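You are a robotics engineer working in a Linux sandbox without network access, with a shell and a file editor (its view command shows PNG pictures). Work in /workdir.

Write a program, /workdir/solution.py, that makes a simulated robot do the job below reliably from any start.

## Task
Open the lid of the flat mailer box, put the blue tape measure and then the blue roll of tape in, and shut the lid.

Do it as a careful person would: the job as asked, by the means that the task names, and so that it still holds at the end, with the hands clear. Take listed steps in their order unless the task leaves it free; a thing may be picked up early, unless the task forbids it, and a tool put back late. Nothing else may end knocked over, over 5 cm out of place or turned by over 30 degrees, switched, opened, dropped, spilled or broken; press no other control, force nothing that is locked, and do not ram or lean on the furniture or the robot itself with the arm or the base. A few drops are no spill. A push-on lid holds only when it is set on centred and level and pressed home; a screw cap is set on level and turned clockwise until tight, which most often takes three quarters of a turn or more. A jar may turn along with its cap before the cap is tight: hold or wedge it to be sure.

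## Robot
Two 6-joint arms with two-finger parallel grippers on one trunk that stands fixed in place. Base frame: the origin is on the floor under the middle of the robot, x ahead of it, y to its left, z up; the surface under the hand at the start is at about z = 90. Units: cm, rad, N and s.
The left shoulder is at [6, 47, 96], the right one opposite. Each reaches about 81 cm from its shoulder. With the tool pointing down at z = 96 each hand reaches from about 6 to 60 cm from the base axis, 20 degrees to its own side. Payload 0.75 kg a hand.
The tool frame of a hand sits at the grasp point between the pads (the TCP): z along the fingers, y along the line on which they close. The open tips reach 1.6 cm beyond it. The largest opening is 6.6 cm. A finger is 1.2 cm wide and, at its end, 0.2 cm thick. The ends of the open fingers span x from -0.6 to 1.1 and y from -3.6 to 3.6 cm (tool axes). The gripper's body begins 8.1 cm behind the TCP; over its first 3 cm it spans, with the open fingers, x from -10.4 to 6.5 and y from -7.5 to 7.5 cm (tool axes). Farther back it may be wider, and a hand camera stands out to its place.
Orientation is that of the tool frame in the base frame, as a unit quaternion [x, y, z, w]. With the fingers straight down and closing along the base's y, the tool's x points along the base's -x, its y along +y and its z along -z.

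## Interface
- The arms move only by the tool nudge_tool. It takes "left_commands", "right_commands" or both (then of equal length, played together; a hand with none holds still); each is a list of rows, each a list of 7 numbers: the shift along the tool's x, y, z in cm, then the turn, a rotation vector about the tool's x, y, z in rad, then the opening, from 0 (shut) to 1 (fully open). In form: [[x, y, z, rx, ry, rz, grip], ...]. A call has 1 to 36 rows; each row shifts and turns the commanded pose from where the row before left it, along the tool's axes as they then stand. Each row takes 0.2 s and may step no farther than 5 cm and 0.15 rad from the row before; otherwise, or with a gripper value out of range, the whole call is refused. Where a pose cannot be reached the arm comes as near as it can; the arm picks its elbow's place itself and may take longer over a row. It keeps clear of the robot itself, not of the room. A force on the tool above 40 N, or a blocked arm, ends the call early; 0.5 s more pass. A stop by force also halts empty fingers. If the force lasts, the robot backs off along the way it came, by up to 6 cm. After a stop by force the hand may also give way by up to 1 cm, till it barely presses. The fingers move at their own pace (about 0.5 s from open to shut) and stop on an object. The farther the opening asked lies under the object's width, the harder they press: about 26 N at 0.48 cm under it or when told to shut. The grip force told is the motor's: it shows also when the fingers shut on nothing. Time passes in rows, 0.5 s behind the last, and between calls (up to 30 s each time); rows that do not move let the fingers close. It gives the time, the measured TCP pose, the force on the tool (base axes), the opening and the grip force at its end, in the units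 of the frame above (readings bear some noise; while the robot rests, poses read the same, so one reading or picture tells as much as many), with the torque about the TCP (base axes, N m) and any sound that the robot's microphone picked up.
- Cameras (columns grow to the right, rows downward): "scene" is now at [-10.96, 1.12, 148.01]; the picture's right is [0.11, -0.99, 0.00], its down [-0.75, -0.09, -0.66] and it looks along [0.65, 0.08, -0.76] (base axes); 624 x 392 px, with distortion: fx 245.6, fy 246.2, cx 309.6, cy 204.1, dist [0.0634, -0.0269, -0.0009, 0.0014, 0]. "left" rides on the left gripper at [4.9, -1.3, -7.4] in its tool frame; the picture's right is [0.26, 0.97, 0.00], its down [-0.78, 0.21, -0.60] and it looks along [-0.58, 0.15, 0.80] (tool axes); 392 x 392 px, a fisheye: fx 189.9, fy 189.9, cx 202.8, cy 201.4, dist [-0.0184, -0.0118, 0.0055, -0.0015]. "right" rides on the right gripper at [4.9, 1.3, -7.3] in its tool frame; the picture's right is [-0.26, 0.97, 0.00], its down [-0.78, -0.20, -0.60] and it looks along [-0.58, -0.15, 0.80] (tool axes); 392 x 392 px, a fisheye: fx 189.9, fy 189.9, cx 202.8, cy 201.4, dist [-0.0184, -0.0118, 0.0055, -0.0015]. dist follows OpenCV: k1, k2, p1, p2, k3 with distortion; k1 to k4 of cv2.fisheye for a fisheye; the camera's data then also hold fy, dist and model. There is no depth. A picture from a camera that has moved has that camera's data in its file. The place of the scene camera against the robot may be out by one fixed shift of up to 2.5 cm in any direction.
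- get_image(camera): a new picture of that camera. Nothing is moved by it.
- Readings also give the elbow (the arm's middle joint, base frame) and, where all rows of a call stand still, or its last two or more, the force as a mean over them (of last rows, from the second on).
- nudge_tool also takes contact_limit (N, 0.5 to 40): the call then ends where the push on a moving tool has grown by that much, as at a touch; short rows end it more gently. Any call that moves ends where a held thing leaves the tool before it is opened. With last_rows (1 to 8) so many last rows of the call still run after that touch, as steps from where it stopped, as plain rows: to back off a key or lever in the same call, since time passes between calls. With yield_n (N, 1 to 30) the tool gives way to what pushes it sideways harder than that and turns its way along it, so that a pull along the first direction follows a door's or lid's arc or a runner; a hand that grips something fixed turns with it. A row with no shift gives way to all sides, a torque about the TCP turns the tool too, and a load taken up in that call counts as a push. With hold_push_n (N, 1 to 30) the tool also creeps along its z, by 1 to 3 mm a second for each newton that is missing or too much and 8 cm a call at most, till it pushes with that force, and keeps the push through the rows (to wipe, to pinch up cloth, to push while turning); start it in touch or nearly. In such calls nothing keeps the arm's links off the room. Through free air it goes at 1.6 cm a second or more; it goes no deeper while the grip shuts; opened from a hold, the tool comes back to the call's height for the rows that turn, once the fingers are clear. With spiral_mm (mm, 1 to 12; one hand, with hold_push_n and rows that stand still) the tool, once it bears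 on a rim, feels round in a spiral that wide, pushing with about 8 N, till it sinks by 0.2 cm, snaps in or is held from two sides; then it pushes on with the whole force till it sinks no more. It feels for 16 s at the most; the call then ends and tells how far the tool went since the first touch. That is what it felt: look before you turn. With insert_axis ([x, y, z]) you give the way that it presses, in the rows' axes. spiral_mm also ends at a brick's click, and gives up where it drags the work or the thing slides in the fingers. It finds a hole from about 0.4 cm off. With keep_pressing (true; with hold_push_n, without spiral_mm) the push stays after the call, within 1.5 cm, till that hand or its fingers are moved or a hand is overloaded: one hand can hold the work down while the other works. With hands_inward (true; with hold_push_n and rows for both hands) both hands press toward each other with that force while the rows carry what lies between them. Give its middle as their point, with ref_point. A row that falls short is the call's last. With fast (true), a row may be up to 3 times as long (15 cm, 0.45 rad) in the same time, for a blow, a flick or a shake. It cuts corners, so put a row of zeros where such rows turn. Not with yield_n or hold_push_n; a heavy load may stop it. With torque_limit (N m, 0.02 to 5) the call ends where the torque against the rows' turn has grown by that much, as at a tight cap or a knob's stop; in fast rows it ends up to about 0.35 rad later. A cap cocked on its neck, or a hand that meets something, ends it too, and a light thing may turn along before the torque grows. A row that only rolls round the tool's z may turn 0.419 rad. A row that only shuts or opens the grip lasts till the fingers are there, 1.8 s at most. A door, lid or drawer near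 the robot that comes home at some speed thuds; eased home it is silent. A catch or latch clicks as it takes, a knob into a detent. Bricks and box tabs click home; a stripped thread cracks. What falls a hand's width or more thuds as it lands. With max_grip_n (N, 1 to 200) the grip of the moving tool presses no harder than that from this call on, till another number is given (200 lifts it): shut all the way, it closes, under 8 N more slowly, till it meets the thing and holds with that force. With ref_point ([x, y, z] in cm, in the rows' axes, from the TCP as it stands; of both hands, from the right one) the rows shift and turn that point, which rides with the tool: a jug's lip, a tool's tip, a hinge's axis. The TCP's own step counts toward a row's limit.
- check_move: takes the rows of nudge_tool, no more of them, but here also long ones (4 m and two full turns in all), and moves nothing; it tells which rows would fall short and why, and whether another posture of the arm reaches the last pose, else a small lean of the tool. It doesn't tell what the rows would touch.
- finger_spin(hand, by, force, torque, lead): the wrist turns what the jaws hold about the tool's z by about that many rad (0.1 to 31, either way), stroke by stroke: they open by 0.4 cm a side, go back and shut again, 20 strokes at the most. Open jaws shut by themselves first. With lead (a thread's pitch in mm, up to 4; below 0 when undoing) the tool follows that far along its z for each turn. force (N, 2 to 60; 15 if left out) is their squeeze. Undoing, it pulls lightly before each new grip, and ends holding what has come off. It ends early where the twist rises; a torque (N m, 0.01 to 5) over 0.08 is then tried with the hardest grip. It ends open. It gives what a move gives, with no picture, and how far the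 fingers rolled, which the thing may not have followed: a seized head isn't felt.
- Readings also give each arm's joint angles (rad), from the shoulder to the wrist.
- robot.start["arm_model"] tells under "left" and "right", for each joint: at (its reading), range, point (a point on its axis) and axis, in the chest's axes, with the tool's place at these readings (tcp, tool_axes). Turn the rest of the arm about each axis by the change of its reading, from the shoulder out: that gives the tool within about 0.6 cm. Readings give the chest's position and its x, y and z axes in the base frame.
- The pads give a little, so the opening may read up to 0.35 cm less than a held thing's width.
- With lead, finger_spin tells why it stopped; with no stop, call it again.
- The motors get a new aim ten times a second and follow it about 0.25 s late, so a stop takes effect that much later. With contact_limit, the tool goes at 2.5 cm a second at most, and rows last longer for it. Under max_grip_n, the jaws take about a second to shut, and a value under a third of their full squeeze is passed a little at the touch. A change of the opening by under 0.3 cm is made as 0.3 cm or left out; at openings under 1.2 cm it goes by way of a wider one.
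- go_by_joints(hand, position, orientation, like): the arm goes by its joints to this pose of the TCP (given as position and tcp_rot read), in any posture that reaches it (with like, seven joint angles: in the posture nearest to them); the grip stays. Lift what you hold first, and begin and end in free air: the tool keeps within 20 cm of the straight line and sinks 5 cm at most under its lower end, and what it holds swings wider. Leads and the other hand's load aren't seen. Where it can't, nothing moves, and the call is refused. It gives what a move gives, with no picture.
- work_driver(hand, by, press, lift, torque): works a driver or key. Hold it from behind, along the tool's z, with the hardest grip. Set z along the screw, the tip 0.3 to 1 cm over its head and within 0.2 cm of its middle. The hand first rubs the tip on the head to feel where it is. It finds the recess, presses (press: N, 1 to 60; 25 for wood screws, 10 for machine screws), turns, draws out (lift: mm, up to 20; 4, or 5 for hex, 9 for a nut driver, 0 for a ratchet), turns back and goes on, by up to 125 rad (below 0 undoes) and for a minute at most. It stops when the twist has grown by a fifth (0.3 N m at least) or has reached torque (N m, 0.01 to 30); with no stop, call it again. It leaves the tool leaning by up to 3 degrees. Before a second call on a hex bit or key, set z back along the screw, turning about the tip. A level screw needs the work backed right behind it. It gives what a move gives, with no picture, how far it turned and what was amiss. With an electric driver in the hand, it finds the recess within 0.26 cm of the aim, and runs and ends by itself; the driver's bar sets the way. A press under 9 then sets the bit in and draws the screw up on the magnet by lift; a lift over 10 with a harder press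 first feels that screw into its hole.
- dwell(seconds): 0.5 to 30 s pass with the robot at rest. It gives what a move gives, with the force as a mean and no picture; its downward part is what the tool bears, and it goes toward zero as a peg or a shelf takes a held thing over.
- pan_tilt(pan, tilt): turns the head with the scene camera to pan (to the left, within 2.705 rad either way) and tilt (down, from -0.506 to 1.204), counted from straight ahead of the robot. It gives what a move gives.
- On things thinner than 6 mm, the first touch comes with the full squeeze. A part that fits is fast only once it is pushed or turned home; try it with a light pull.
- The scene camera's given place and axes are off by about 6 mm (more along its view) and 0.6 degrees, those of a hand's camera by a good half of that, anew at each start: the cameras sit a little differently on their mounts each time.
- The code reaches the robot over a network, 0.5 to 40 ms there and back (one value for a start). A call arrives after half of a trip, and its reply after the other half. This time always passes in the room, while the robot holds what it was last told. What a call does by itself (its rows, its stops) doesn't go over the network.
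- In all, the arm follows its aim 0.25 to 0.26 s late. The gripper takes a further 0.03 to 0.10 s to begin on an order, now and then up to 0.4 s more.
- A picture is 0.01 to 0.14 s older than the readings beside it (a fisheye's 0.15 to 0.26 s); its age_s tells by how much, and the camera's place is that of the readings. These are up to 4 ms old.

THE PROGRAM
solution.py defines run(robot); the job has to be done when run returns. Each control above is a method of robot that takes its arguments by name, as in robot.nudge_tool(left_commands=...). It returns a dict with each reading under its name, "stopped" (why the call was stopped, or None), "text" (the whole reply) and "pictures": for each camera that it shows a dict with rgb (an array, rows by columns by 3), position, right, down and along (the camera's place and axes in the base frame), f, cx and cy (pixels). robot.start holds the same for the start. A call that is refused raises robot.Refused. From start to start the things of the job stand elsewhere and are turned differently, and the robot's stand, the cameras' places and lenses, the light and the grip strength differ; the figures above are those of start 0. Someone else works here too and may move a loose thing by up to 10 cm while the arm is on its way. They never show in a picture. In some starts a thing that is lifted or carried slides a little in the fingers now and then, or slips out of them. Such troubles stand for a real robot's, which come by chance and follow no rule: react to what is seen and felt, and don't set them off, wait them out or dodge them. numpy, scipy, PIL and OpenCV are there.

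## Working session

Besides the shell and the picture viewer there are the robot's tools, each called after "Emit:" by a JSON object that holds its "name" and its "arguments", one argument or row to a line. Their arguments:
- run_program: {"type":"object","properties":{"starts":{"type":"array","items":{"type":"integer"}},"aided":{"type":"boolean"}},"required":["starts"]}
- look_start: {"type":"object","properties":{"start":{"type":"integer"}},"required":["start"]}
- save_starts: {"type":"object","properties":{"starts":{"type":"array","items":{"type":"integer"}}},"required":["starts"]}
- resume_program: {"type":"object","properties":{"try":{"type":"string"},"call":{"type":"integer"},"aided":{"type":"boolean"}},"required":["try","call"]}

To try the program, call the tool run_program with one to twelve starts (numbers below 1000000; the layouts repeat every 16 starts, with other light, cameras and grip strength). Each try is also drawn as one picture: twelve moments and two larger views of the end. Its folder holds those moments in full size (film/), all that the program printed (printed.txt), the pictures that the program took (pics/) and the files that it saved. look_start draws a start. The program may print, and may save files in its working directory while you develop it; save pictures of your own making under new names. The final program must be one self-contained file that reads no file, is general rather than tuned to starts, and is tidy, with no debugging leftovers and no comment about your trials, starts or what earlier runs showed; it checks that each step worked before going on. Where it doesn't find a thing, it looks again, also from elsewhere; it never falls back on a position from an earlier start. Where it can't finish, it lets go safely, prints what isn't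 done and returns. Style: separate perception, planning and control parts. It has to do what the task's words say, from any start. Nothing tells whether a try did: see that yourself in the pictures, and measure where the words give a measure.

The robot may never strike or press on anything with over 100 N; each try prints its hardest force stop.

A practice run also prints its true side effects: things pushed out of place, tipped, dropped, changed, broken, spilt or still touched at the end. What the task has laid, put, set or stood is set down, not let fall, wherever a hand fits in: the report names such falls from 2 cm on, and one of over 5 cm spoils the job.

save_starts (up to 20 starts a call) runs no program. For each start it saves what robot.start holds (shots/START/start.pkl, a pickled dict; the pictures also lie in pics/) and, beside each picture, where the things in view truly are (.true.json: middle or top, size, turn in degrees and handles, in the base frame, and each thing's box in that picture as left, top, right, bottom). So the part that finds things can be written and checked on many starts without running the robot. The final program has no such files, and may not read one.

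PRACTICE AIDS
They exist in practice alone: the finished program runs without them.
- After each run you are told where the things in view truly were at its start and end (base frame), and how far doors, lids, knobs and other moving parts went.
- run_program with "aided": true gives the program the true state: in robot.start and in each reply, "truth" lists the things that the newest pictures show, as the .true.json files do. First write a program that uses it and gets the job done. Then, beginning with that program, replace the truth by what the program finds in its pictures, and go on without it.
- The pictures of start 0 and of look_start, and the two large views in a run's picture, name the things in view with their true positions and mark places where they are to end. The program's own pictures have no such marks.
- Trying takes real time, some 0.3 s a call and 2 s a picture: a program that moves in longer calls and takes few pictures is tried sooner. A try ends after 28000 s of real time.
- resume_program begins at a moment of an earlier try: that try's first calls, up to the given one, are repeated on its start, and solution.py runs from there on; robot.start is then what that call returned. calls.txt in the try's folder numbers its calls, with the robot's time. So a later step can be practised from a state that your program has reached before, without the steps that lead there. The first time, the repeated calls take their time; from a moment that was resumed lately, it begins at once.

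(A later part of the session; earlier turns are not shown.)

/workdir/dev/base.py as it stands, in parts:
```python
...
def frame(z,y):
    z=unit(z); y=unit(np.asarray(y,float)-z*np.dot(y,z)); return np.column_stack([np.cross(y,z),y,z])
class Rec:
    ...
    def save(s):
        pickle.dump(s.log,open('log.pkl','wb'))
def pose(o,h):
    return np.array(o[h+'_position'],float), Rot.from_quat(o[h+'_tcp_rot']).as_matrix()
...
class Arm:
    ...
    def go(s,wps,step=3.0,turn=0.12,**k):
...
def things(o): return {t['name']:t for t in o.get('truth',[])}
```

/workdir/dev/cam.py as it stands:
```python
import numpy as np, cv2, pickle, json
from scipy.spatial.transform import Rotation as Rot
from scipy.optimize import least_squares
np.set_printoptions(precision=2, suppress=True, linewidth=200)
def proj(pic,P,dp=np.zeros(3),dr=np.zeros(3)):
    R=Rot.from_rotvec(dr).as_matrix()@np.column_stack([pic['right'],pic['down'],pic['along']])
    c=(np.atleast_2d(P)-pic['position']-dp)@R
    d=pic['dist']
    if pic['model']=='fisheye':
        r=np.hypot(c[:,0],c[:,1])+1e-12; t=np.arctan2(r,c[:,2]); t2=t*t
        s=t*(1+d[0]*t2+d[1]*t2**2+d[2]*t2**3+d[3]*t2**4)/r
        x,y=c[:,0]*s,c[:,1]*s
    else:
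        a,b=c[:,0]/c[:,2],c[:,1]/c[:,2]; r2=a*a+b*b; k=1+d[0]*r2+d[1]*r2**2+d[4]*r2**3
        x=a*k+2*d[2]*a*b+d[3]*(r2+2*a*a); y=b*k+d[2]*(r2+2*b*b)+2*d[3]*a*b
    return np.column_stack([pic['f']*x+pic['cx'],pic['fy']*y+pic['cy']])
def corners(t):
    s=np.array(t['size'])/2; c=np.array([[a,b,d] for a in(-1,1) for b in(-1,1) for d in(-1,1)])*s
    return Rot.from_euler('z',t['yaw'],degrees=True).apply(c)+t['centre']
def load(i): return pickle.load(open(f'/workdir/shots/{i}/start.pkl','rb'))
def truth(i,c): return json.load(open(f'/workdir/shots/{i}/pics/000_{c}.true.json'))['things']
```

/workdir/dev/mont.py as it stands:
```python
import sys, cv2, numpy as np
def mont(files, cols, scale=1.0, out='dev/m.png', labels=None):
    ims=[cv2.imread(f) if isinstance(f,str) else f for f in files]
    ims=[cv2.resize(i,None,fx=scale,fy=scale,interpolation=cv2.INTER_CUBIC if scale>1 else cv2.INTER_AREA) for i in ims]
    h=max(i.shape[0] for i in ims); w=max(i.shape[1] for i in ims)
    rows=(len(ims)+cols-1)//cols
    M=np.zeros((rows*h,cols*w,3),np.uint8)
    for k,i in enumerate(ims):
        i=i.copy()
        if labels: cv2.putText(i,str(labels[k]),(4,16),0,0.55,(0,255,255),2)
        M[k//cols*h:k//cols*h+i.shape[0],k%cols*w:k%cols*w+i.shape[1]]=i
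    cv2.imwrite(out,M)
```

```bash
cd /workdir; python3 -c "
import sys; sys.path.insert(0,'dev')
from mont import *
d='runs/002_start0/pics/'
mont([d+'004_right.png',d+'007_right.png',d+'013_right.png',cv2.imread(d+'005_scene.png')[100:296,400:596].repeat(2,0).repeat(2,1),cv2.imread(d+'015_scene.png')[20:216,400:596].repeat(2,0).repeat(2,1),cv2.imread(d+'025_scene.png')[20:216,400:596].repeat(2,0).repeat(2,1)],3,1.25,'dev/m0.png')
"
```

```text
(no output)
```

View /workdir/dev/m0.png

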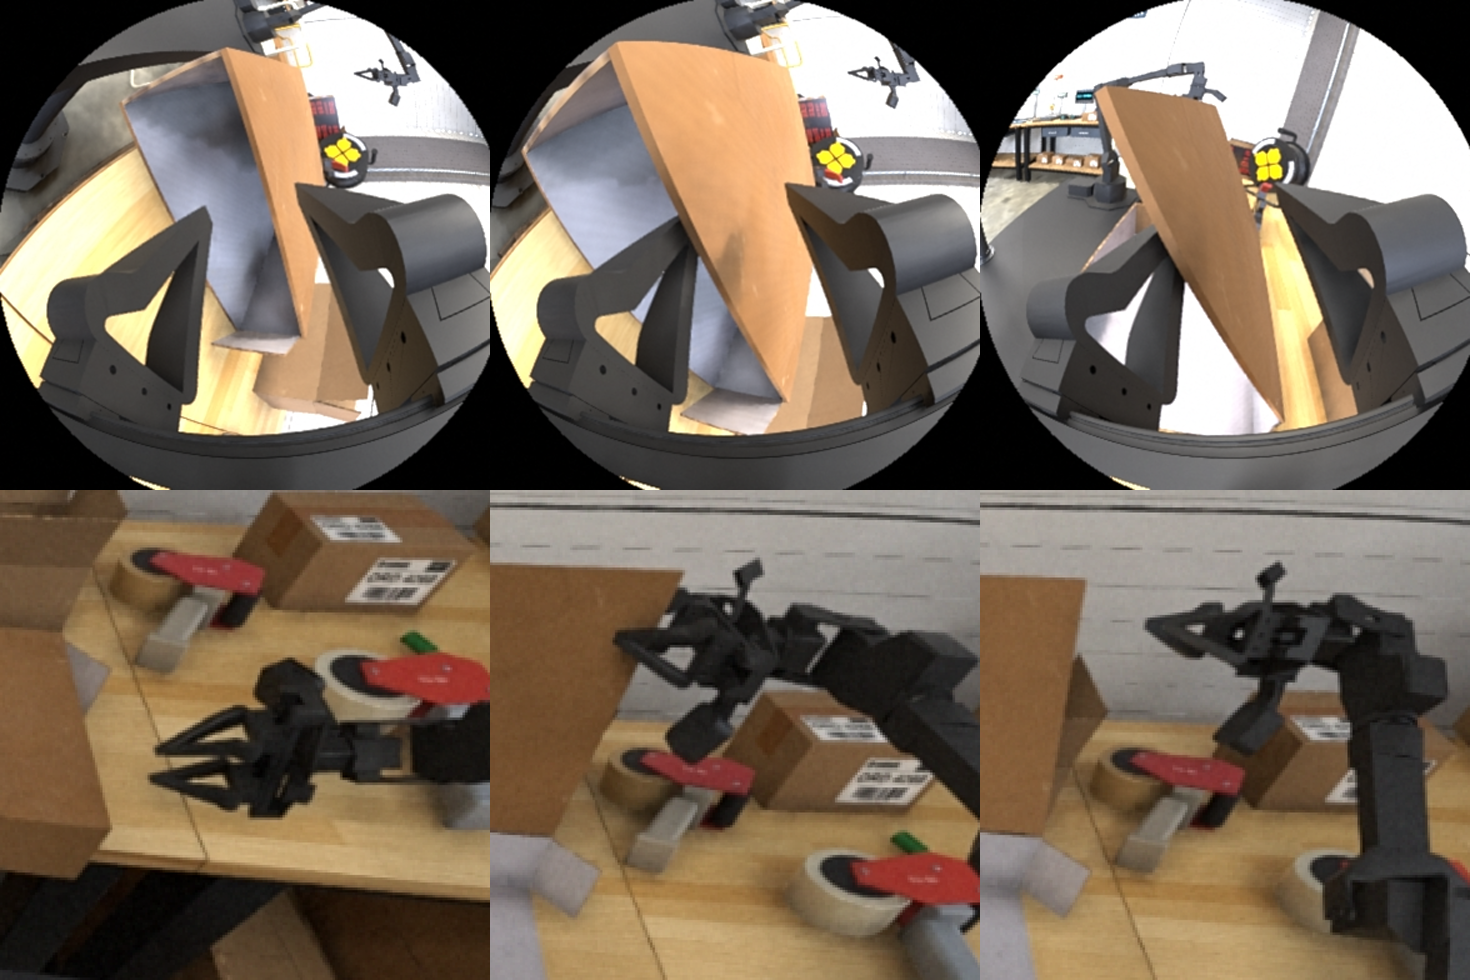

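```bash
cd /workdir; python3 -c "
import sys; sys.path.insert(0,'dev')
from cam import *
for i in range(16):
    s=load(i)
    for c in ['scene','left']:
        p=s['pictures'][c]
        out=[]
        for t in truth(i,c):
            if 'box' in t and t['name'] in('tape measure','insulating tape roll','staple gun magazine slider','cable reel first socket flap','tape gun pressure roller'):
                b=t['box']; u=proj(p,np.array(t['centre']))[0]
                out.append((t['name'][:8],np.round(np.array([(b[0]+b[2])/2,(b[1]+b[3])/2])-u,1)))
        print(i,c,round(p['f']),*[f'{n}:{d}' for n,d in out])
"
```

```text
0 scene 246 tape mea:[-0.5  1.3] insulati:[-1.   0.5] cable re:[-2.6 -1.3] tape gun:[6.7 4.3] staple g:[-0.7 -0.5]
0 left 190 tape mea:[ 4.2 -0.5] insulati:[-0.6  3.6] cable re:[2.6 3.3]
1 scene 322 tape mea:[-5.8 -0. ] insulati:[-6.7 -1.6] cable re:[-8.  -1.4] staple g:[-5.6 -1.4]
1 left 190 tape mea:[ 4.  10.3] cable re:[14.8 -2.2]
2 scene 300 tape mea:[-8.9  3.4] insulati:[-10.3   2.4] cable re:[-12.   -0.8]
2 left 190 insulati:[-6.  8.] cable re:[10.7 -3.2]
3 scene 293 tape mea:[-1.7  2.2] insulati:[-3.   2.7] cable re:[-5.4 -0. ] tape gun:[18.   1.7] staple g:[-0.6 -0.3]
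3 left 190 tape mea:[7.6 4.5] insulati:[9.1 7.3] cable re:[2.4 8.2]
4 scene 252 tape mea:[7.5 3.9] insulati:[6.1 2.6] cable re:[5.5 2.4]
4 left 190 tape mea:[6.6 3.2] insulati:[4.3 1.1] cable re:[-0.7  2.2]
5 scene 279 tape mea:[2.7 3.5] insulati:[1.8 1.6] cable re:[1.4 1.2] staple g:[2.1 2.1]
5 left 190 tape mea:[5.4 0.5] cable re:[9.5 3.6]
6 scene 316 tape mea:[3.2 0.3] insulati:[ 2.6 -0.6] cable re:[6.3 0.8] tape gun:[7.4 4.1] staple g:[ 3.1 -0.6]
6 left 190 tape mea:[10.2  8.5] insulati:[5.2 6. ] cable re:[5.9 5.6]
7 scene 250 tape mea:[-0.2 -5.1] insulati:[-2.9 -5.4] cable re:[-1.4 -3. ]
7 left 190 tape mea:[-6.9 -4.6] insulati:[-8.4 -9.4] cable re:[-6.6 -3.9]
8 scene 279 tape mea:[-2.8  3.3] insulati:[-3.7  1.3] cable re:[-3.4  1.5]
8 left 190 tape mea:[ 8.8 -7. ] insulati:[6.3 2.6] cable re:[2.7 0.1]
9 scene 287 tape mea:[-7.6  1.1] insulati:[-6.5 -1.1] cable re:[-7.8 -0.3]
9 left 190 tape mea:[ 1.5 -7.4] insulati:[ 0.3 -8.8] cable re:[-6.5 -0.6]
10 scene 260 tape mea:[-3.9 -2.2] insulati:[-4.7 -3.7] cable re:[-3.4 -3.4] tape gun:[-9.  -1.1] staple g:[-4.3 -3.5]
10 left 190 tape mea:[2.5 4.9] cable re:[-10.8  -0.3] staple g:[-8.8 -0.9]
11 scene 298 tape mea:[-4.6  2.2] insulati:[-6.6  2.9] tape gun:[7.3 6. ] staple g:[-5.1  0.6]
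11 left 190 tape mea:[-5.8 -5.8] insulati:[-6.  -6.4] cable re:[-7.2 -1.6]
12 scene 247 tape mea:[ 3.  -3.8] insulati:[ 1.8 -4.1] cable re:[ 2.8 -3.7]
12 left 190 tape mea:[-1.2 -8.6] insulati:[-5.1 -8.9] cable re:[-8.2 -6.9]
13 scene 296 tape mea:[8.7 0.6] insulati:[ 6. -0.] cable re:[8.9 0.9]
13 left 190 tape mea:[ 6.9 -3.8] insulati:[ 5.5 -6.2] cable re:[-1.2 -4. ]
14 scene 296 tape mea:[3.7 0.4] insulati:[ 0.7 -2.3] cable re:[-0.5 -0.3]
14 left 190 tape mea:[2.  4.9] insulati:[3.3 7.4] cable re:[10.3  2.6]
15 scene 282 tape mea:[4.8 4.7] insulati:[2.9 1.3] cable re:[-0.1  1.7]
15 left 190 tape mea:[5.2 5.7] cable re:[7.5 1.7]
```

```bash
cd /workdir; cat > dev/e2.py <<'E'
def run(robot):
    r=Rec(robot)
    try: main(r)
    finally: r.save()
def down(yaw):
    return Rot.from_euler('z',yaw,degrees=True).as_matrix()@frame([0,0,-1],[0,1,0])
def main(r):
    T=things(r.last); tm=T['tape measure']; ro=T['insulating tape roll']
    A=Arm(r,'left')
    c=np.array(tm['centre']); yaw=(tm['yaw']+90)%180-90
    R=down(yaw)
    for z in (112,106,101):
        A.go([([c[0],c[1],z],R,1.0)]); o=r.get_image(camera='left'); T=things(o); print(T.get('tape measure'))
    o=r.get_image(camera='scene'); T=things(o); c=np.array(T['tape measure']['centre'])
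    A.go([([c[0],c[1],95],R,1.0)],step=1.5); r.get_image(camera='left')
    o=A.go([([c[0],c[1],95],R,0.0)]*1,max_grip_n=20)
    o=r.dwell(seconds=1.0); print(o['left_width'],o['left_grasp_force']); r.get_image(camera='left')
    o=A.go([([c[0],c[1],112],R,0.0)],step=2); print(o['left_width'],o['left_grasp_force'])
    r.pan_tilt(pan=0.35,tilt=0.5)
    P=np.array([22,22,132.])
    A.go([([c[0],c[1],125],R,0.0)])
    for z,y in [([0,-1,0],[1,0,0.4]),([0,-1,0],[1,0,-1]),([0,-1,0],[0,0,-1]),([0,-1,0],[-0.4,0,-1])]:
        try:
            A.go([([20,8,132],frame(z,y),0.0)]); r.get_image(camera='scene')
        except r.Refused as e: print(e)
    A.go([([c[0],c[1],120],R,0.0)])
    A.go([([c[0],c[1],97],R,0.0)])
    o=A.go([([c[0],c[1],93],R,0.0)],step=0.4,contact_limit=5); print(o['text'][:400])
    o=r.nudge_tool(left_commands=[[0,0,0,0,0,0,1.0]]*3); print(o['left_position'])
    o=r.nudge_tool(left_commands=[[0,0,-3,0,0,0,1.0]]*4); print(o['left_position'])
    A.p,A.R=pose(o,'left')
    c=np.array(ro['centre']); R=down(-90)
    for z in (110,104,99):
        A.go([([c[0],c[1],max(z,104)],R,1.0),([c[0],c[1],z],R,1.0)]); o=r.get_image(camera='left'); T=things(o); print(T.get('insulating tape roll'))
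    A.go([([c[0],c[1],95],R,1.0)],step=1.5); r.get_image(camera='left')
    o=A.go([([c[0],c[1],90],R,1.0)],step=0.4,contact_limit=6); print(o['text'][:400]); r.get_image(camera='left')
    o=r.nudge_tool(left_commands=[[0,0,0,0,0,0,1.0]]*3); print(o['left_position'],o['left_force'])
    o=r.nudge_tool(left_commands=[[0,0,-0.5,0,0,0,1.0]]); print(o['left_position'],o['left_force'])
    o=r.nudge_tool(left_commands=[[0,0,0,0,0,0,0.0]],max_grip_n=15); print(o['left_position'],o['left_width']);r.get_image(camera='left')
    o=r.nudge_tool(left_commands=[[0,0,-2,0,0,0,0.0]]*4); print(o['left_position'],o['left_width']);r.get_image(camera='left')
    o=r.nudge_tool(left_commands=[[0,0,2,0,0,0,0.0]]*4); print(o['left_position'],o['left_width'])
    o=r.nudge_tool(left_commands=[[0,0,0,0,0,0,1.0]]); print(o['left_position'],o['left_width'])
    o=r.nudge_tool(left_commands=[[0,0,-3,0,0,0,1.0]]*8); print(o['left_position'],o['left_width'])
    A.p,A.R=pose(o,'left')
    for z,y,g in [([0,-1,0],[1,0,0.4],1),([0,-1,0],[1,0,-1],1),([0,-1,0],[0.4,0,-1],1),([0,-1,0],[0.4,0,-1],0),([0,-1,0],[-1,0,-1],1)]:
        A.go([([20,12,132],frame(z,y),g)]); r.get_image(camera='scene')
E
cat dev/base.py dev/e2.py > solution.py
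```

```text
(no output)
```

Emit:
{"name": "run_program", "arguments": {
  "starts": [8],
  "aided": true
}}

```text
start 8: the program ran to its end; ended at 67 s after 57 calls; force stops 0; side effects: none; picture: runs/003_start8/film.png
truly, at the start (base frame, cm): white-lined mailer box lid middle [44.0, -18.3, 99.0], turned to -0.0 degrees (shut 0.0, open 150.0); tape measure middle [39.1, 36.6, 93.3], turned -33.0 degrees; white-lined mailer box middle [44.0, -18.3, 94.4], turned -90.0 degrees; insulating tape roll middle [32.6, 18.1, 90.9], turned 61.0 degrees; white-lined mailer box end flap middle [55.6, -41.5, 94.6], turned to 43.0 degrees (shut 0.0, open 120.0); cable reel fourth socket flap middle [61.8, 54.4, 106.4], turned to 0.0 degrees (shut 0.0, open 95.0); cable reel first socket flap middle [65.4, 50.3, 109.6], turned to 0.0 degrees (shut 0.0, open 95.0); cable reel third socket flap middle [63.8, 52.0, 100.9], turned to -0.0 degrees (shut 0.0, open 95.0); staple gun lever middle [59.8, 25.6, 103.2], turned to -0.0 degrees (shut 0.0, open 22.0); cable reel second socket flap middle [67.5, 48.0, 104.1], turned to -0.0 degrees (shut 0.0, open 95.0); order box long front flap middle [65.4, -30.0, 104.6], turned to 108.0 degrees (shut 0.0, open 190.0); staple gun middle [59.5, 23.6, 96.1], turned -99.0 degrees; cable reel drum middle [70.4, 56.3, 105.2], turned to 0.0 degrees (shut 0.0, open 360.0); tape gun middle [47.6, -79.9, 93.3], turned -86.0 degrees; tape gun tape roll middle [54.8, -73.8, 92.8], turned to 0.1 degrees (shut 0.0, open 360.0)
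truly, at the end (base frame, cm): white-lined mailer box lid middle [44.0, -18.3, 99.0], turned to -0.0 degrees (shut 0.0, open 150.0); tape measure middle [39.2, 36.5, 93.3], turned -33.0 degrees; white-lined mailer box middle [44.0, -18.3, 94.4], turned -90.0 degrees; insulating tape roll middle [32.5, 18.2, 90.9], turned 60.0 degrees; white-lined mailer box end flap middle [55.6, -41.5, 94.6], turned to 43.0 degrees (shut 0.0, open 120.0); order box long front flap middle [65.4, -30.0, 104.6], turned to 108.0 degrees (shut 0.0, open 190.0); tape gun middle [47.6, -79.9, 93.3], turned -86.0 degrees; tape gun tape roll middle [54.8, -73.8, 92.8], turned to 0.1 degrees (shut 0.0, open 360.0)
truly, parts that move: white-lined mailer box lid turns from 0 (shut) to 150 (open) degrees: -0 at the start, -0 to -0 on the way, -0 at the end; white-lined mailer box end flap turns from 0 (shut) to 120 (open) degrees: 43 at the start, 43 to 43 on the way, 43 at the end; cable reel fourth socket flap turns from 0 (shut) to 95 (open) degrees: 0 at the start, 0 to 0 on the way, 0 at the end; cable reel first socket flap turns from 0 (shut) to 95 (open) degrees: 0 at the start, 0 to 0 on the way, 0 at the end; cable reel third socket flap turns from 0 (shut) to 95 (open) degrees: -0 at the start, -0 to -0 on the way, -0 at the end; staple gun lever turns from 0 (shut) to 22 (open) degrees: -0 at the start, -0 to -0 on the way, -0 at the end; cable reel second socket flap turns from 0 (shut) to 95 (open) degrees: -0 at the start, -0 to -0 on the way, -0 at the end; order box long front flap turns from 0 (shut) to 190 (open) degrees: 108 at the start, 108 to 108 on the way, 108 at the end
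.9]}
left cmd [ 32.6  18.1 104. ] err [ 0.13 -0.16  1.02] rot [ 0.16 -1.46  0.16] F [6.5, -9.1, 7.6] w 6.57 q [0.838, 0.11, 0.0, 1.468, -0.023, 1.552, -0.73] t 36.6
{'name': 'insulating tape roll', 'centre': [32.6, 18.1, 90.9], 'size': [5.8, 5.0, 1.9], 'yaw': 61.0, 'tilt': 0, 'foot_top_z': [90.0, 91.9]}
left cmd [32.6 18.1 99. ] err [ 0.19 -0.08  1.73] rot [-0.49 -2.11  0.16] F [1.7, -2.6, 6.7] w 6.57 q [0.836, 0.11, 0.0, 1.611, -0.023, 1.391, -0.73] t 37.7
{'name': 'insulating tape roll', 'centre': [32.6, 18.1, 90.9], 'size': [5.8, 5.0, 1.9], 'yaw': 61.0, 'tilt': 0, 'foot_top_z': [90.0, 91.9]}
left cmd [32.6 18.1 95. ] err [ 0.34 -0.08  1.71] rot [-0.65 -2.11  0.16] F [1.9, -3.1, 7.5] w 6.57 q [0.833, 0.14, 0.0, 1.709, -0.023, 1.262, -0.731] t 38.9
STOPPED stopped in row 11 (left hand): the force on the tool changed by as much as was asked; the commanded pose now lies on the row's line, as far along as the tool got
left cmd [32.6 18.1 90. ] err [ 0.34 -0.01  3.62] rot [-0.41 -1.86  0.16] F [-6.9, 6.4, -3.7] w 6.57 q [0.831, 0.175, 0.0, 1.77, -0.021, 1.171, -0.731] t 41.5
clock: 41.5
left_position: [32.94, 18.09, 93.62]
left_tcp_rot: [0.706, 0.708, 0.009, 0.014]
left_force: [-6.9, 6.4, -3.7]
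left_torque: [-0.3, -0.31, 0.01]
left_width: 6.57
left_grasp_force: 0.1
left_joint angles: [0.831, 0.175, 0.0, 1.77, -0.021, 1.171, -0.731]
left_elbow: [13.51, 38.81, 124.49]
right_position: [30.04, -47.01, 115.8]
right_tcp_rot: [0.0, 1.0, -0.002, -0.004]
right_force: [0.0, 0.1
[32.94, 18.19, 93.62] [-5.1, 5.3, -2.7]
[32.79, 18.35, 93.73] [-6.3, 6.8, -7.0]
[32.87, 18.29, 93.86] 0.0
[32.87, 18.33, 101.02] 0.0
[33.01, 18.04, 95.09] 0.0
[33.03, 18.03, 95.05] 6.59
[32.29, 18.35, 118.23] 6.59
left cmd [ 20.  12. 132.] err [ 0.13 -0.41 -0.48] rot [ 1.3   0.13 -0.1 ] F [8.9, -6.4, 9.0] w 6.59 q [0.827, -0.471, 0.0, 1.82, 1.306, 0.78, -1.607] t 57.0
left cmd [ 20.  12. 132.] err [ 0.07 -0.34 -0.33] rot [ 0.88 -0.15 -0.43] F [0.3, -3.5, -0.9] w 6.59 q [0.824, -0.471, 0.0, 1.824, 1.325, 0.785, -0.461] t 59.6
left cmd [ 20.  12. 132.] err [ 0.15 -0.35 -0.41] rot [ 1.02  0.1  -0.13] F [-0.9, -3.0, -4.0] w 6.59 q [0.824, -0.471, 0.0, 1.824, 1.318, 0.782, -0.047] t 60.9
left cmd [ 20.  12. 132.] err [ 0.14 -0.3  -0.3 ] rot [ 0.79  0.2  -0.26] F [2.1, -3.9, 0.3] w 0.0 q [0.822, -0.473, 0.0, 1.824, 1.326, 0.785, -0.051] t 64.7
left cmd [ 20.  12. 132.] err [ 0.14 -0.29 -0.35] rot [ 0.93  0.15 -0.3 ] F [-2.2, -0.9, -3.6] w 6.59 q [0.822, -0.473, 0.0, 1.824, 1.323, 0.785, 1.115] t 67.2
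```

```bash
cd /workdir; grep -v "^{" runs/003_start8/printed.txt | cut -c1-220 | head -48; ls runs/003_start8/pics/*.png | xargs -n1 basename | tr '\n' ' '; python3 -c "
import sys,glob; sys.path.insert(0,'dev')
from mont import *
d='runs/003_start8/pics/'
f=sorted(glob.glob(d+'*_left.png'))[1:]
mont(f,4,1.0,'dev/m0.png',[x[-12:-9] for x in f])
"
```

```text
left cmd [ 39.1  36.6 112. ] err [-0.43  0.06  0.02] rot [0.27 0.52 0.59] F [-12.8, 4.7, -9.2] w 6.59 q [0.307, -0.03, 0.0, 1.405, -0.002, 1.777, -0.26] t 1.5
left cmd [ 39.1  36.6 106. ] err [ 0.1  -0.17 -0.19] rot [0.34 0.74 0.26] F [11.0, -3.1, 7.4] w 6.59 q [0.309, -0.026, 0.0, 1.609, -0.002, 1.574, -0.262] t 2.4
left cmd [ 39.1  36.6 101. ] err [ 0.05 -0.18  0.42] rot [-0.03 -0.11  0.26] F [3.9, -1.6, 7.1] w 6.59 q [0.309, -0.026, 0.0, 1.756, -0.002, 1.41, -0.262] t 3.4
left cmd [39.1 36.6 95. ] err [ 0.11 -0.21  0.6 ] rot [ 0.01 -0.36  0.23] F [3.2, -1.3, 6.5] w 6.59 q [0.311, 0.021, 0.0, 1.901, -0.002, 1.215, -0.262] t 4.7
left cmd [39.1 36.6 95. ] err [ 0.11 -0.14  0.29] rot [ 0.01 -0.36  0.01] F [7.5, -2.8, 8.4] w 3.17 q [0.309, 0.023, 0.0, 1.908, -0.002, 1.204, -0.267] t 6.6
3.17 19.3
left cmd [ 39.1  36.6 112. ] err [ 0.04 -0.12 -0.73] rot [0.34 0.74 0.12] F [-10.6, 3.1, -13.6] w 3.17 q [0.309, -0.014, 0.0, 1.412, -0.003, 1.759, -0.267] t 10.4
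3.17 19.2
left cmd [ 39.1  36.6 125. ] err [ 0.09 -0.1  -2.87] rot [0.17 0.19 0.12] F [-18.3, 5.7, -24.3] w 3.17 q [0.307, 0.154, 0.0, 0.801, -0.002, 2.194, -0.269] t 13.2
left cmd [ 20.   8. 132.] err [-0.16  0.18 -2.79] rot [ 0.85 -1.2   0.11] F [2.8, 0.6, 5.6] w 3.17 q [0.937, -0.407, 0.0, 1.857, 1.384, 0.646, -1.751] t 17.1
left cmd [ 20.   8. 132.] err [-0.18 -0.12 -3.07] rot [ 0.71 -1.13 -0.23] F [0.1, 1.2, -0.8] w 3.17 q [0.942, -0.4, 0.0, 1.862, 1.403, 0.642, -0.607] t 19.6
left cmd [ 20.   8. 132.] err [-0.17 -0.13 -3.11] rot [ 0.65 -1.13 -0.16] F [0.1, 1.8, 0.5] w 3.17 q [0.942, -0.4, 0.0, 1.862, 1.405, 0.642, 0.175] t 21.6
left cmd [ 20.   8. 132.] err [-0.12 -0.12 -3.16] rot [ 0.88 -0.95 -0.17] F [0.0, 2.0, -1.6] w 3.17 q [0.942, -0.398, 0.0, 1.864, 1.405, 0.642, 0.56] t 22.9
left cmd [ 39.1  36.6 120. ] err [-0.05 -0.26 -2.49] rot [-0.21 -0.3  -0.1 ] F [2.0, -1.7, 5.6] w 3.17 q [0.311, 0.035, 0.0, 1.134, 0.002, 1.967, -0.267] t 26.4
left cmd [39.1 36.6 97. ] err [ 0.36 -0.2  -1.74] rot [-0.18 -1.02 -0.24] F [4.3, -1.4, 21.7] w 3.19 q [0.307, 0.024, 0.0, 1.908, -0.002, 1.192, -0.271] t 28.5
STOPPED stopped in row 3 (left hand): the force on the tool changed by as much as was asked; the commanded pose now lies on the row's line, as far along as the tool got
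left cmd [39.1 36.6 93. ] err [ 0.23 -0.15  2.25] rot [-0.36 -1.21 -0.24] F [-7.2, 1.6, -3.0] w 3.17 q [0.307, 0.017, 0.0, 1.916, -0.002, 1.187, -0.272] t 29.5
clock: 29.5
left_position: [39.33, 36.45, 95.25]
left_tcp_rot: [0.286, 0.958, 0.0, 0.011]
left_force: [-7.2, 1.6, -3.0]
left_torque: [-0.17, -0.59, 0.02]
left_width: 3.17
left_grasp_force: 19.1
left_joint angles: [0.307, 0.017, 0.0, 1.916, -0.002, 1.187, -0.272]
left_elbow: [12.2, 44.99, 125.89]
right_position: [30.04, -47.01, 115.8]
right_tcp_rot: [0.0, 1.0, -0.002, -0.004]
right_force: [0.1, -0.
[39.32, 36.5, 95.24]
[39.27, 36.48, 106.14]
left cmd [ 32.6  18.1 110. ] err [-0.19  0.29  1.15] rot [ 0.16 -1.62  0.65] F [-11.0, 13.2, -12.8] w 6.57 q [0.836, 0.108, 0.0, 1.262, -0.023, 1.754, -0.728] t 35.5
left cmd [ 32.6  18.1 104. ] err [ 0.13 -0.16  1.02] rot [ 0.16 -1.46  0.16] F [6.5, -9.1, 7.6] w 6.57 q [0.838, 0.11, 0.0, 1.468, -0.023, 1.552, -0.73] t 36.6
left cmd [32.6 18.1 99. ] err [ 0.19 -0.08  1.73] rot [-0.49 -2.11  0.16] F [1.7, -2.6, 6.7] w 6.57 q [0.836, 0.11, 0.0, 1.611, -0.023, 1.391, -0.73] t 37.7
left cmd [32.6 18.1 95. ] err [ 0.34 -0.08  1.71] rot [-0.65 -2.11  0.16] F [1.9, -3.1, 7.5] w 6.57 q [0.833, 0.14, 0.0, 1.709, -0.023, 1.262, -0.731] t 38.9
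STOPPED stopped in row 11 (left hand): the force on the tool changed by as much as was asked; the commanded pose now lies on the row's line, as far along as the tool got
left cmd [32.6 18.1 90. ] err [ 0.34 -0.01  3.62] rot [-0.41 -1.86  0.16] F [-6.9, 6.4, -3.7] w 6.57 q [0.831, 0.175, 0.0, 1.77, -0.021, 1.171, -0.731] t 41.5
clock: 41.5
left_position: [32.94, 18.09, 93.62]
left_tcp_rot: [0.706, 0.708, 0.009, 0.014]
left_force: [-6.9, 6.4, -3.7]
left_torque: [-0.3, -0.31, 0.01]
left_width: 6.57
left_grasp_force: 0.1
left_joint angles: [0.831, 0.175, 0.0, 1.77, -0.021, 1.171, -0.731]
left_elbow: [13.51, 38.81, 124.49]
right_position: [30.04, -47.01, 115.8]
right_tcp_rot: [0.0, 1.0, -0.002, -0.004]
000_left.png 000_right.png 000_scene.png 002_left.png 004_left.png 006_left.png 007_scene.png 009_left.png 012_left.png 019_scene.png 021_scene.png 023_scene.png 025_scene.png 034_left.png 036_left.png 038_left.png 040_left.png 043_left.png 048_left.png 050_left.png 056_scene.png 058_scene.png 060_scene.png 062_scene.png 064_scene.png 
```

View /workdir/dev/m0.png

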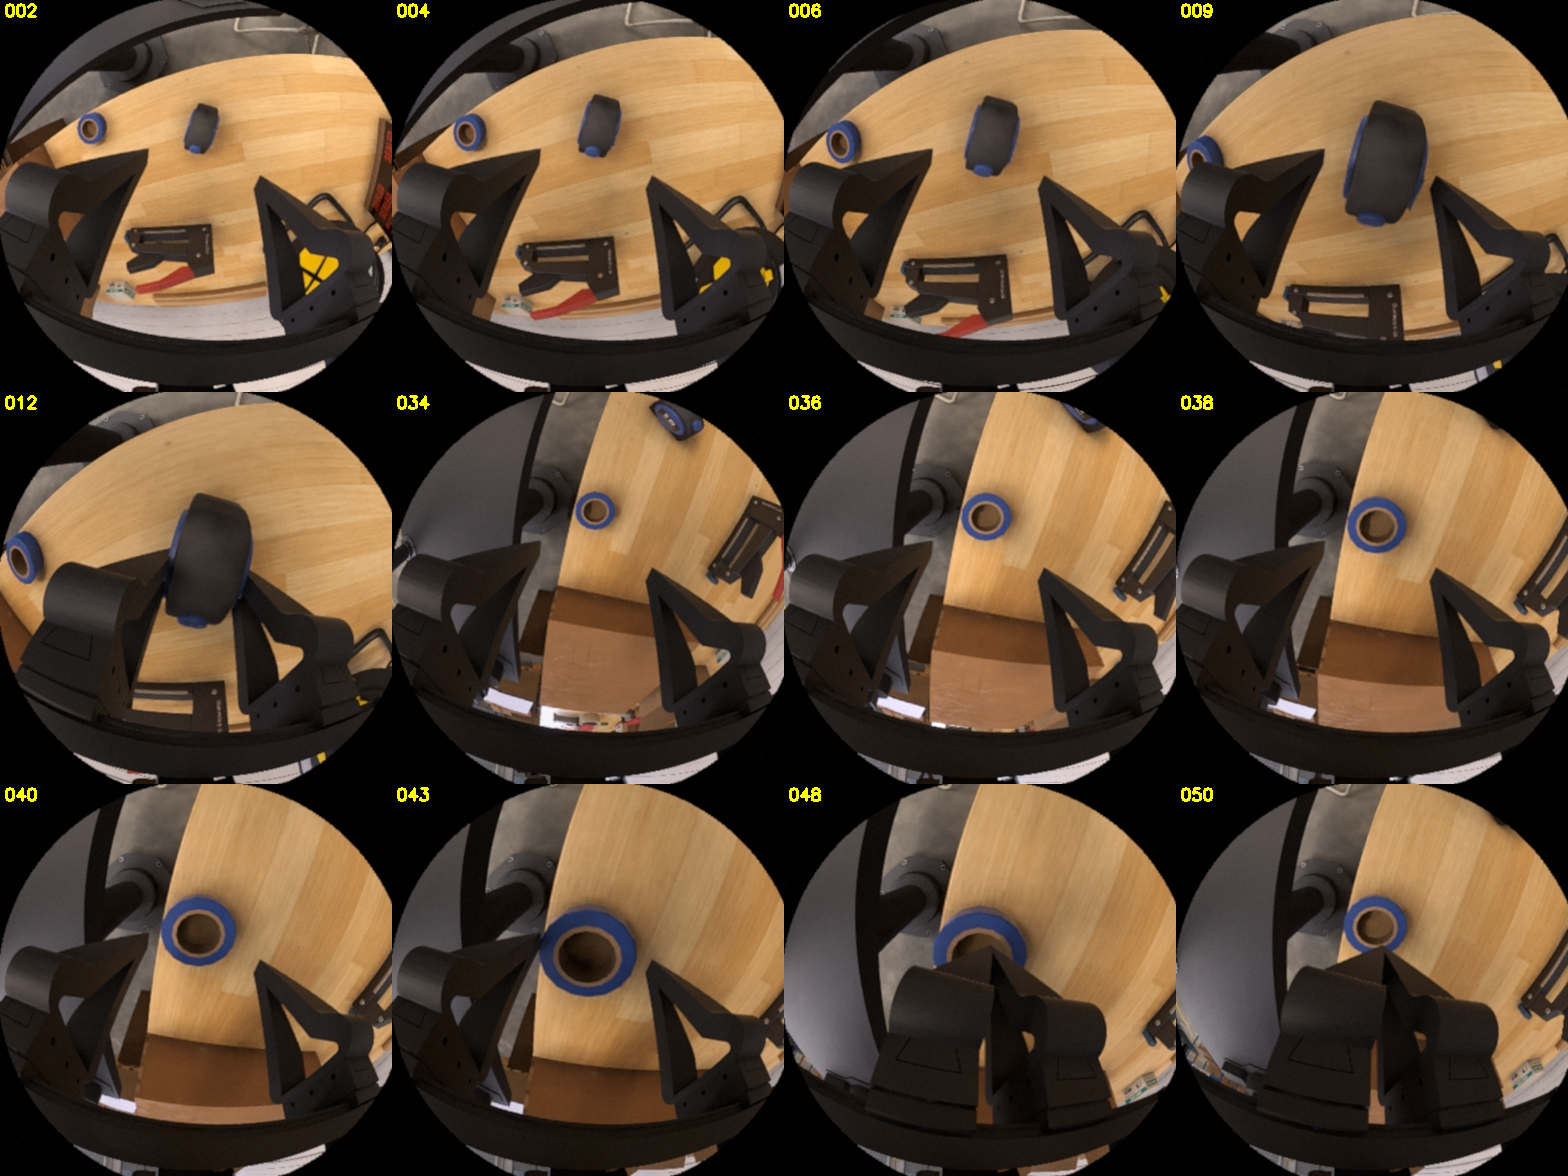

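```bash
cd /workdir; python3 -c "
import sys,glob; sys.path.insert(0,'dev')
from mont import *
from cam import *
L=pickle.load(open('runs/003_start8/log.pkl','rb'))
ims=[]
for n,k,o in L:
    if 'left_position' in o: last=o
    if n=='get_image' and k['camera']=='scene' and last['left_position'][2]>120:
        p=o['pictures']['scene']; u=proj(p,np.array(last['left_position'])+[0,7,0])[0].astype(int)
        im=np.pad(p['rgb'],((100,100),(100,100),(0,0)))[u[1]:u[1]+200,u[0]-10:u[0]+210,::-1]
        ims.append((255*(im/255.)**0.6).astype(np.uint8))
a=cv2.imread('runs/003_start8/pics/043_left.png')[70:270,90:310]
b=cv2.imread('runs/003_start8/pics/009_left.png')[70:270,90:310]
c=cv2.resize(cv2.imread('runs/003_start8/pics/034_left.png')[0:100,220:330],None,fx=2,fy=2)
mont(ims+[a,b,c],4,1.9,'dev/m0.png')
"
```

```text
(no output)
```

View /workdir/dev/m0.png

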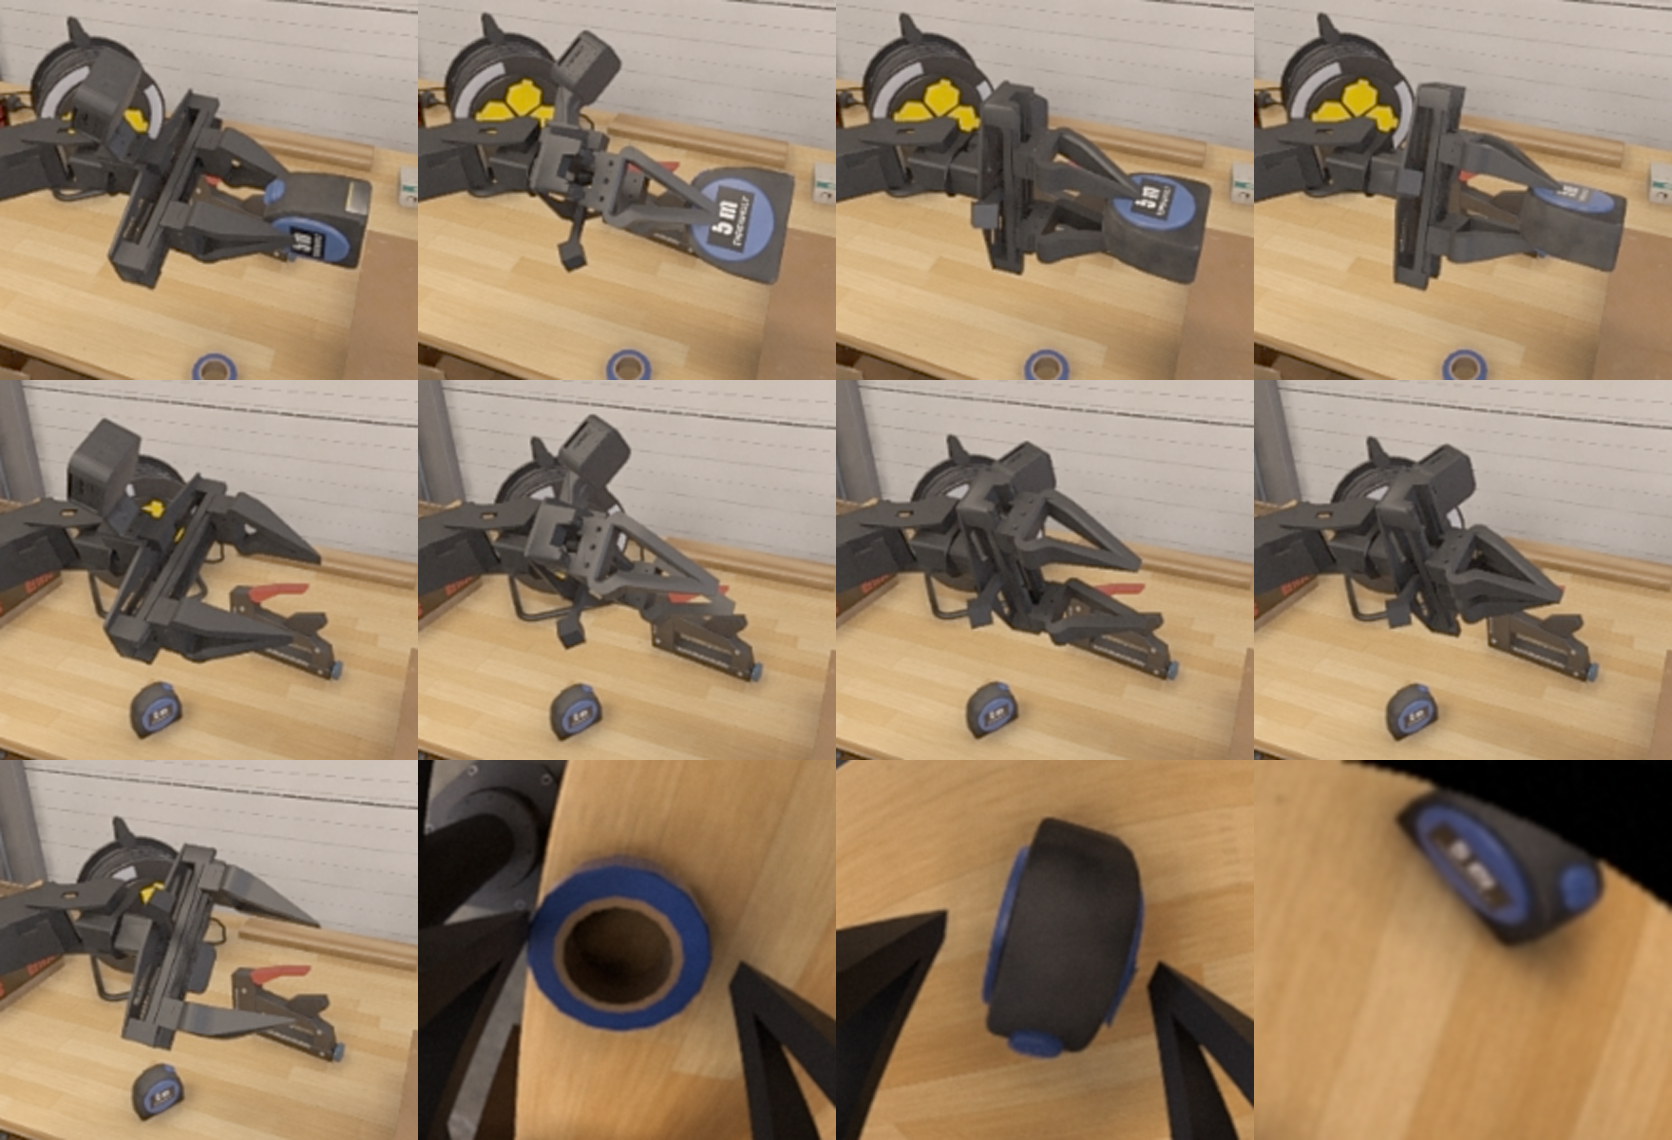

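```bash
cd /workdir; cat > dev/grip_overlay.py <<'E'
import sys,glob; sys.path.insert(0,'dev')
from mont import *
from cam import *
L=pickle.load(open('runs/003_start8/log.pkl','rb'))
def boxes(w):
    B=[((-2.3,2.6),(-7.5,7.5),(-12,-8.1)),((-10.4,-5),(-2.2,2.2),(-13.5,-8.1)),((3.5,6.5),(-2.5,0),(-9.5,-6.5)),((-3,3),(-3,3),(-20,-12))]
    out=[np.array([[x,y,z] for x in a for y in b for z in c]) for a,b,c in B]
    for s in(-1,1):
        secs=[(1.6,-0.6,1.1,0,0.3),(-5,-2.5,2.8,0.5,2.6),(-8.1,-2.5,2.8,0.3,2.6)]
        for a,b in zip(secs,secs[1:]):
            out.append(np.array([[c[1+i],s*(w/2+c[3+j]),c[0]] for i in(0,1) for j in(0,1) for c in(a,b)]))
    return out
E_=[(i,j) for i in range(8) for j in range(i) if bin(i^j).count('1')==1]
ims=[]
for n,k,o in L:
    if 'left_position' in o: last=o
    if n=='get_image' and k['camera']=='scene' and last['left_position'][2]>120:
        p=o['pictures']['scene']; P=np.array(last['left_position']); R=Rot.from_quat(last['left_tcp_rot']).as_matrix()
        u=proj(p,P+[0,9,0])[0].astype(int)
        im=np.pad(p['rgb'],((100,100),(100,100),(0,0)))[u[1]+10:u[1]+180,u[0]+10:u[0]+190,::-1]
        im=cv2.resize((255*(im/255.)**0.6).astype(np.uint8),None,fx=3,fy=3,interpolation=cv2.INTER_CUBIC)
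        for b in boxes(last['left_width']):
            q=((proj(p,b@R.T+P,dp=np.array(eval(sys.argv[1])))-u+90)*3).astype(int)
            for i,j in E_: cv2.line(im,tuple(q[i]),tuple(q[j]),(0,255,0),1)
        ims.append(im)
mont([ims[i] for i in (1,3,4,5,7,8)],3,1,'dev/m0.png')
E
python3 dev/grip_overlay.py "[0,-0.9,0.6]"
```

```text
(no output)
```

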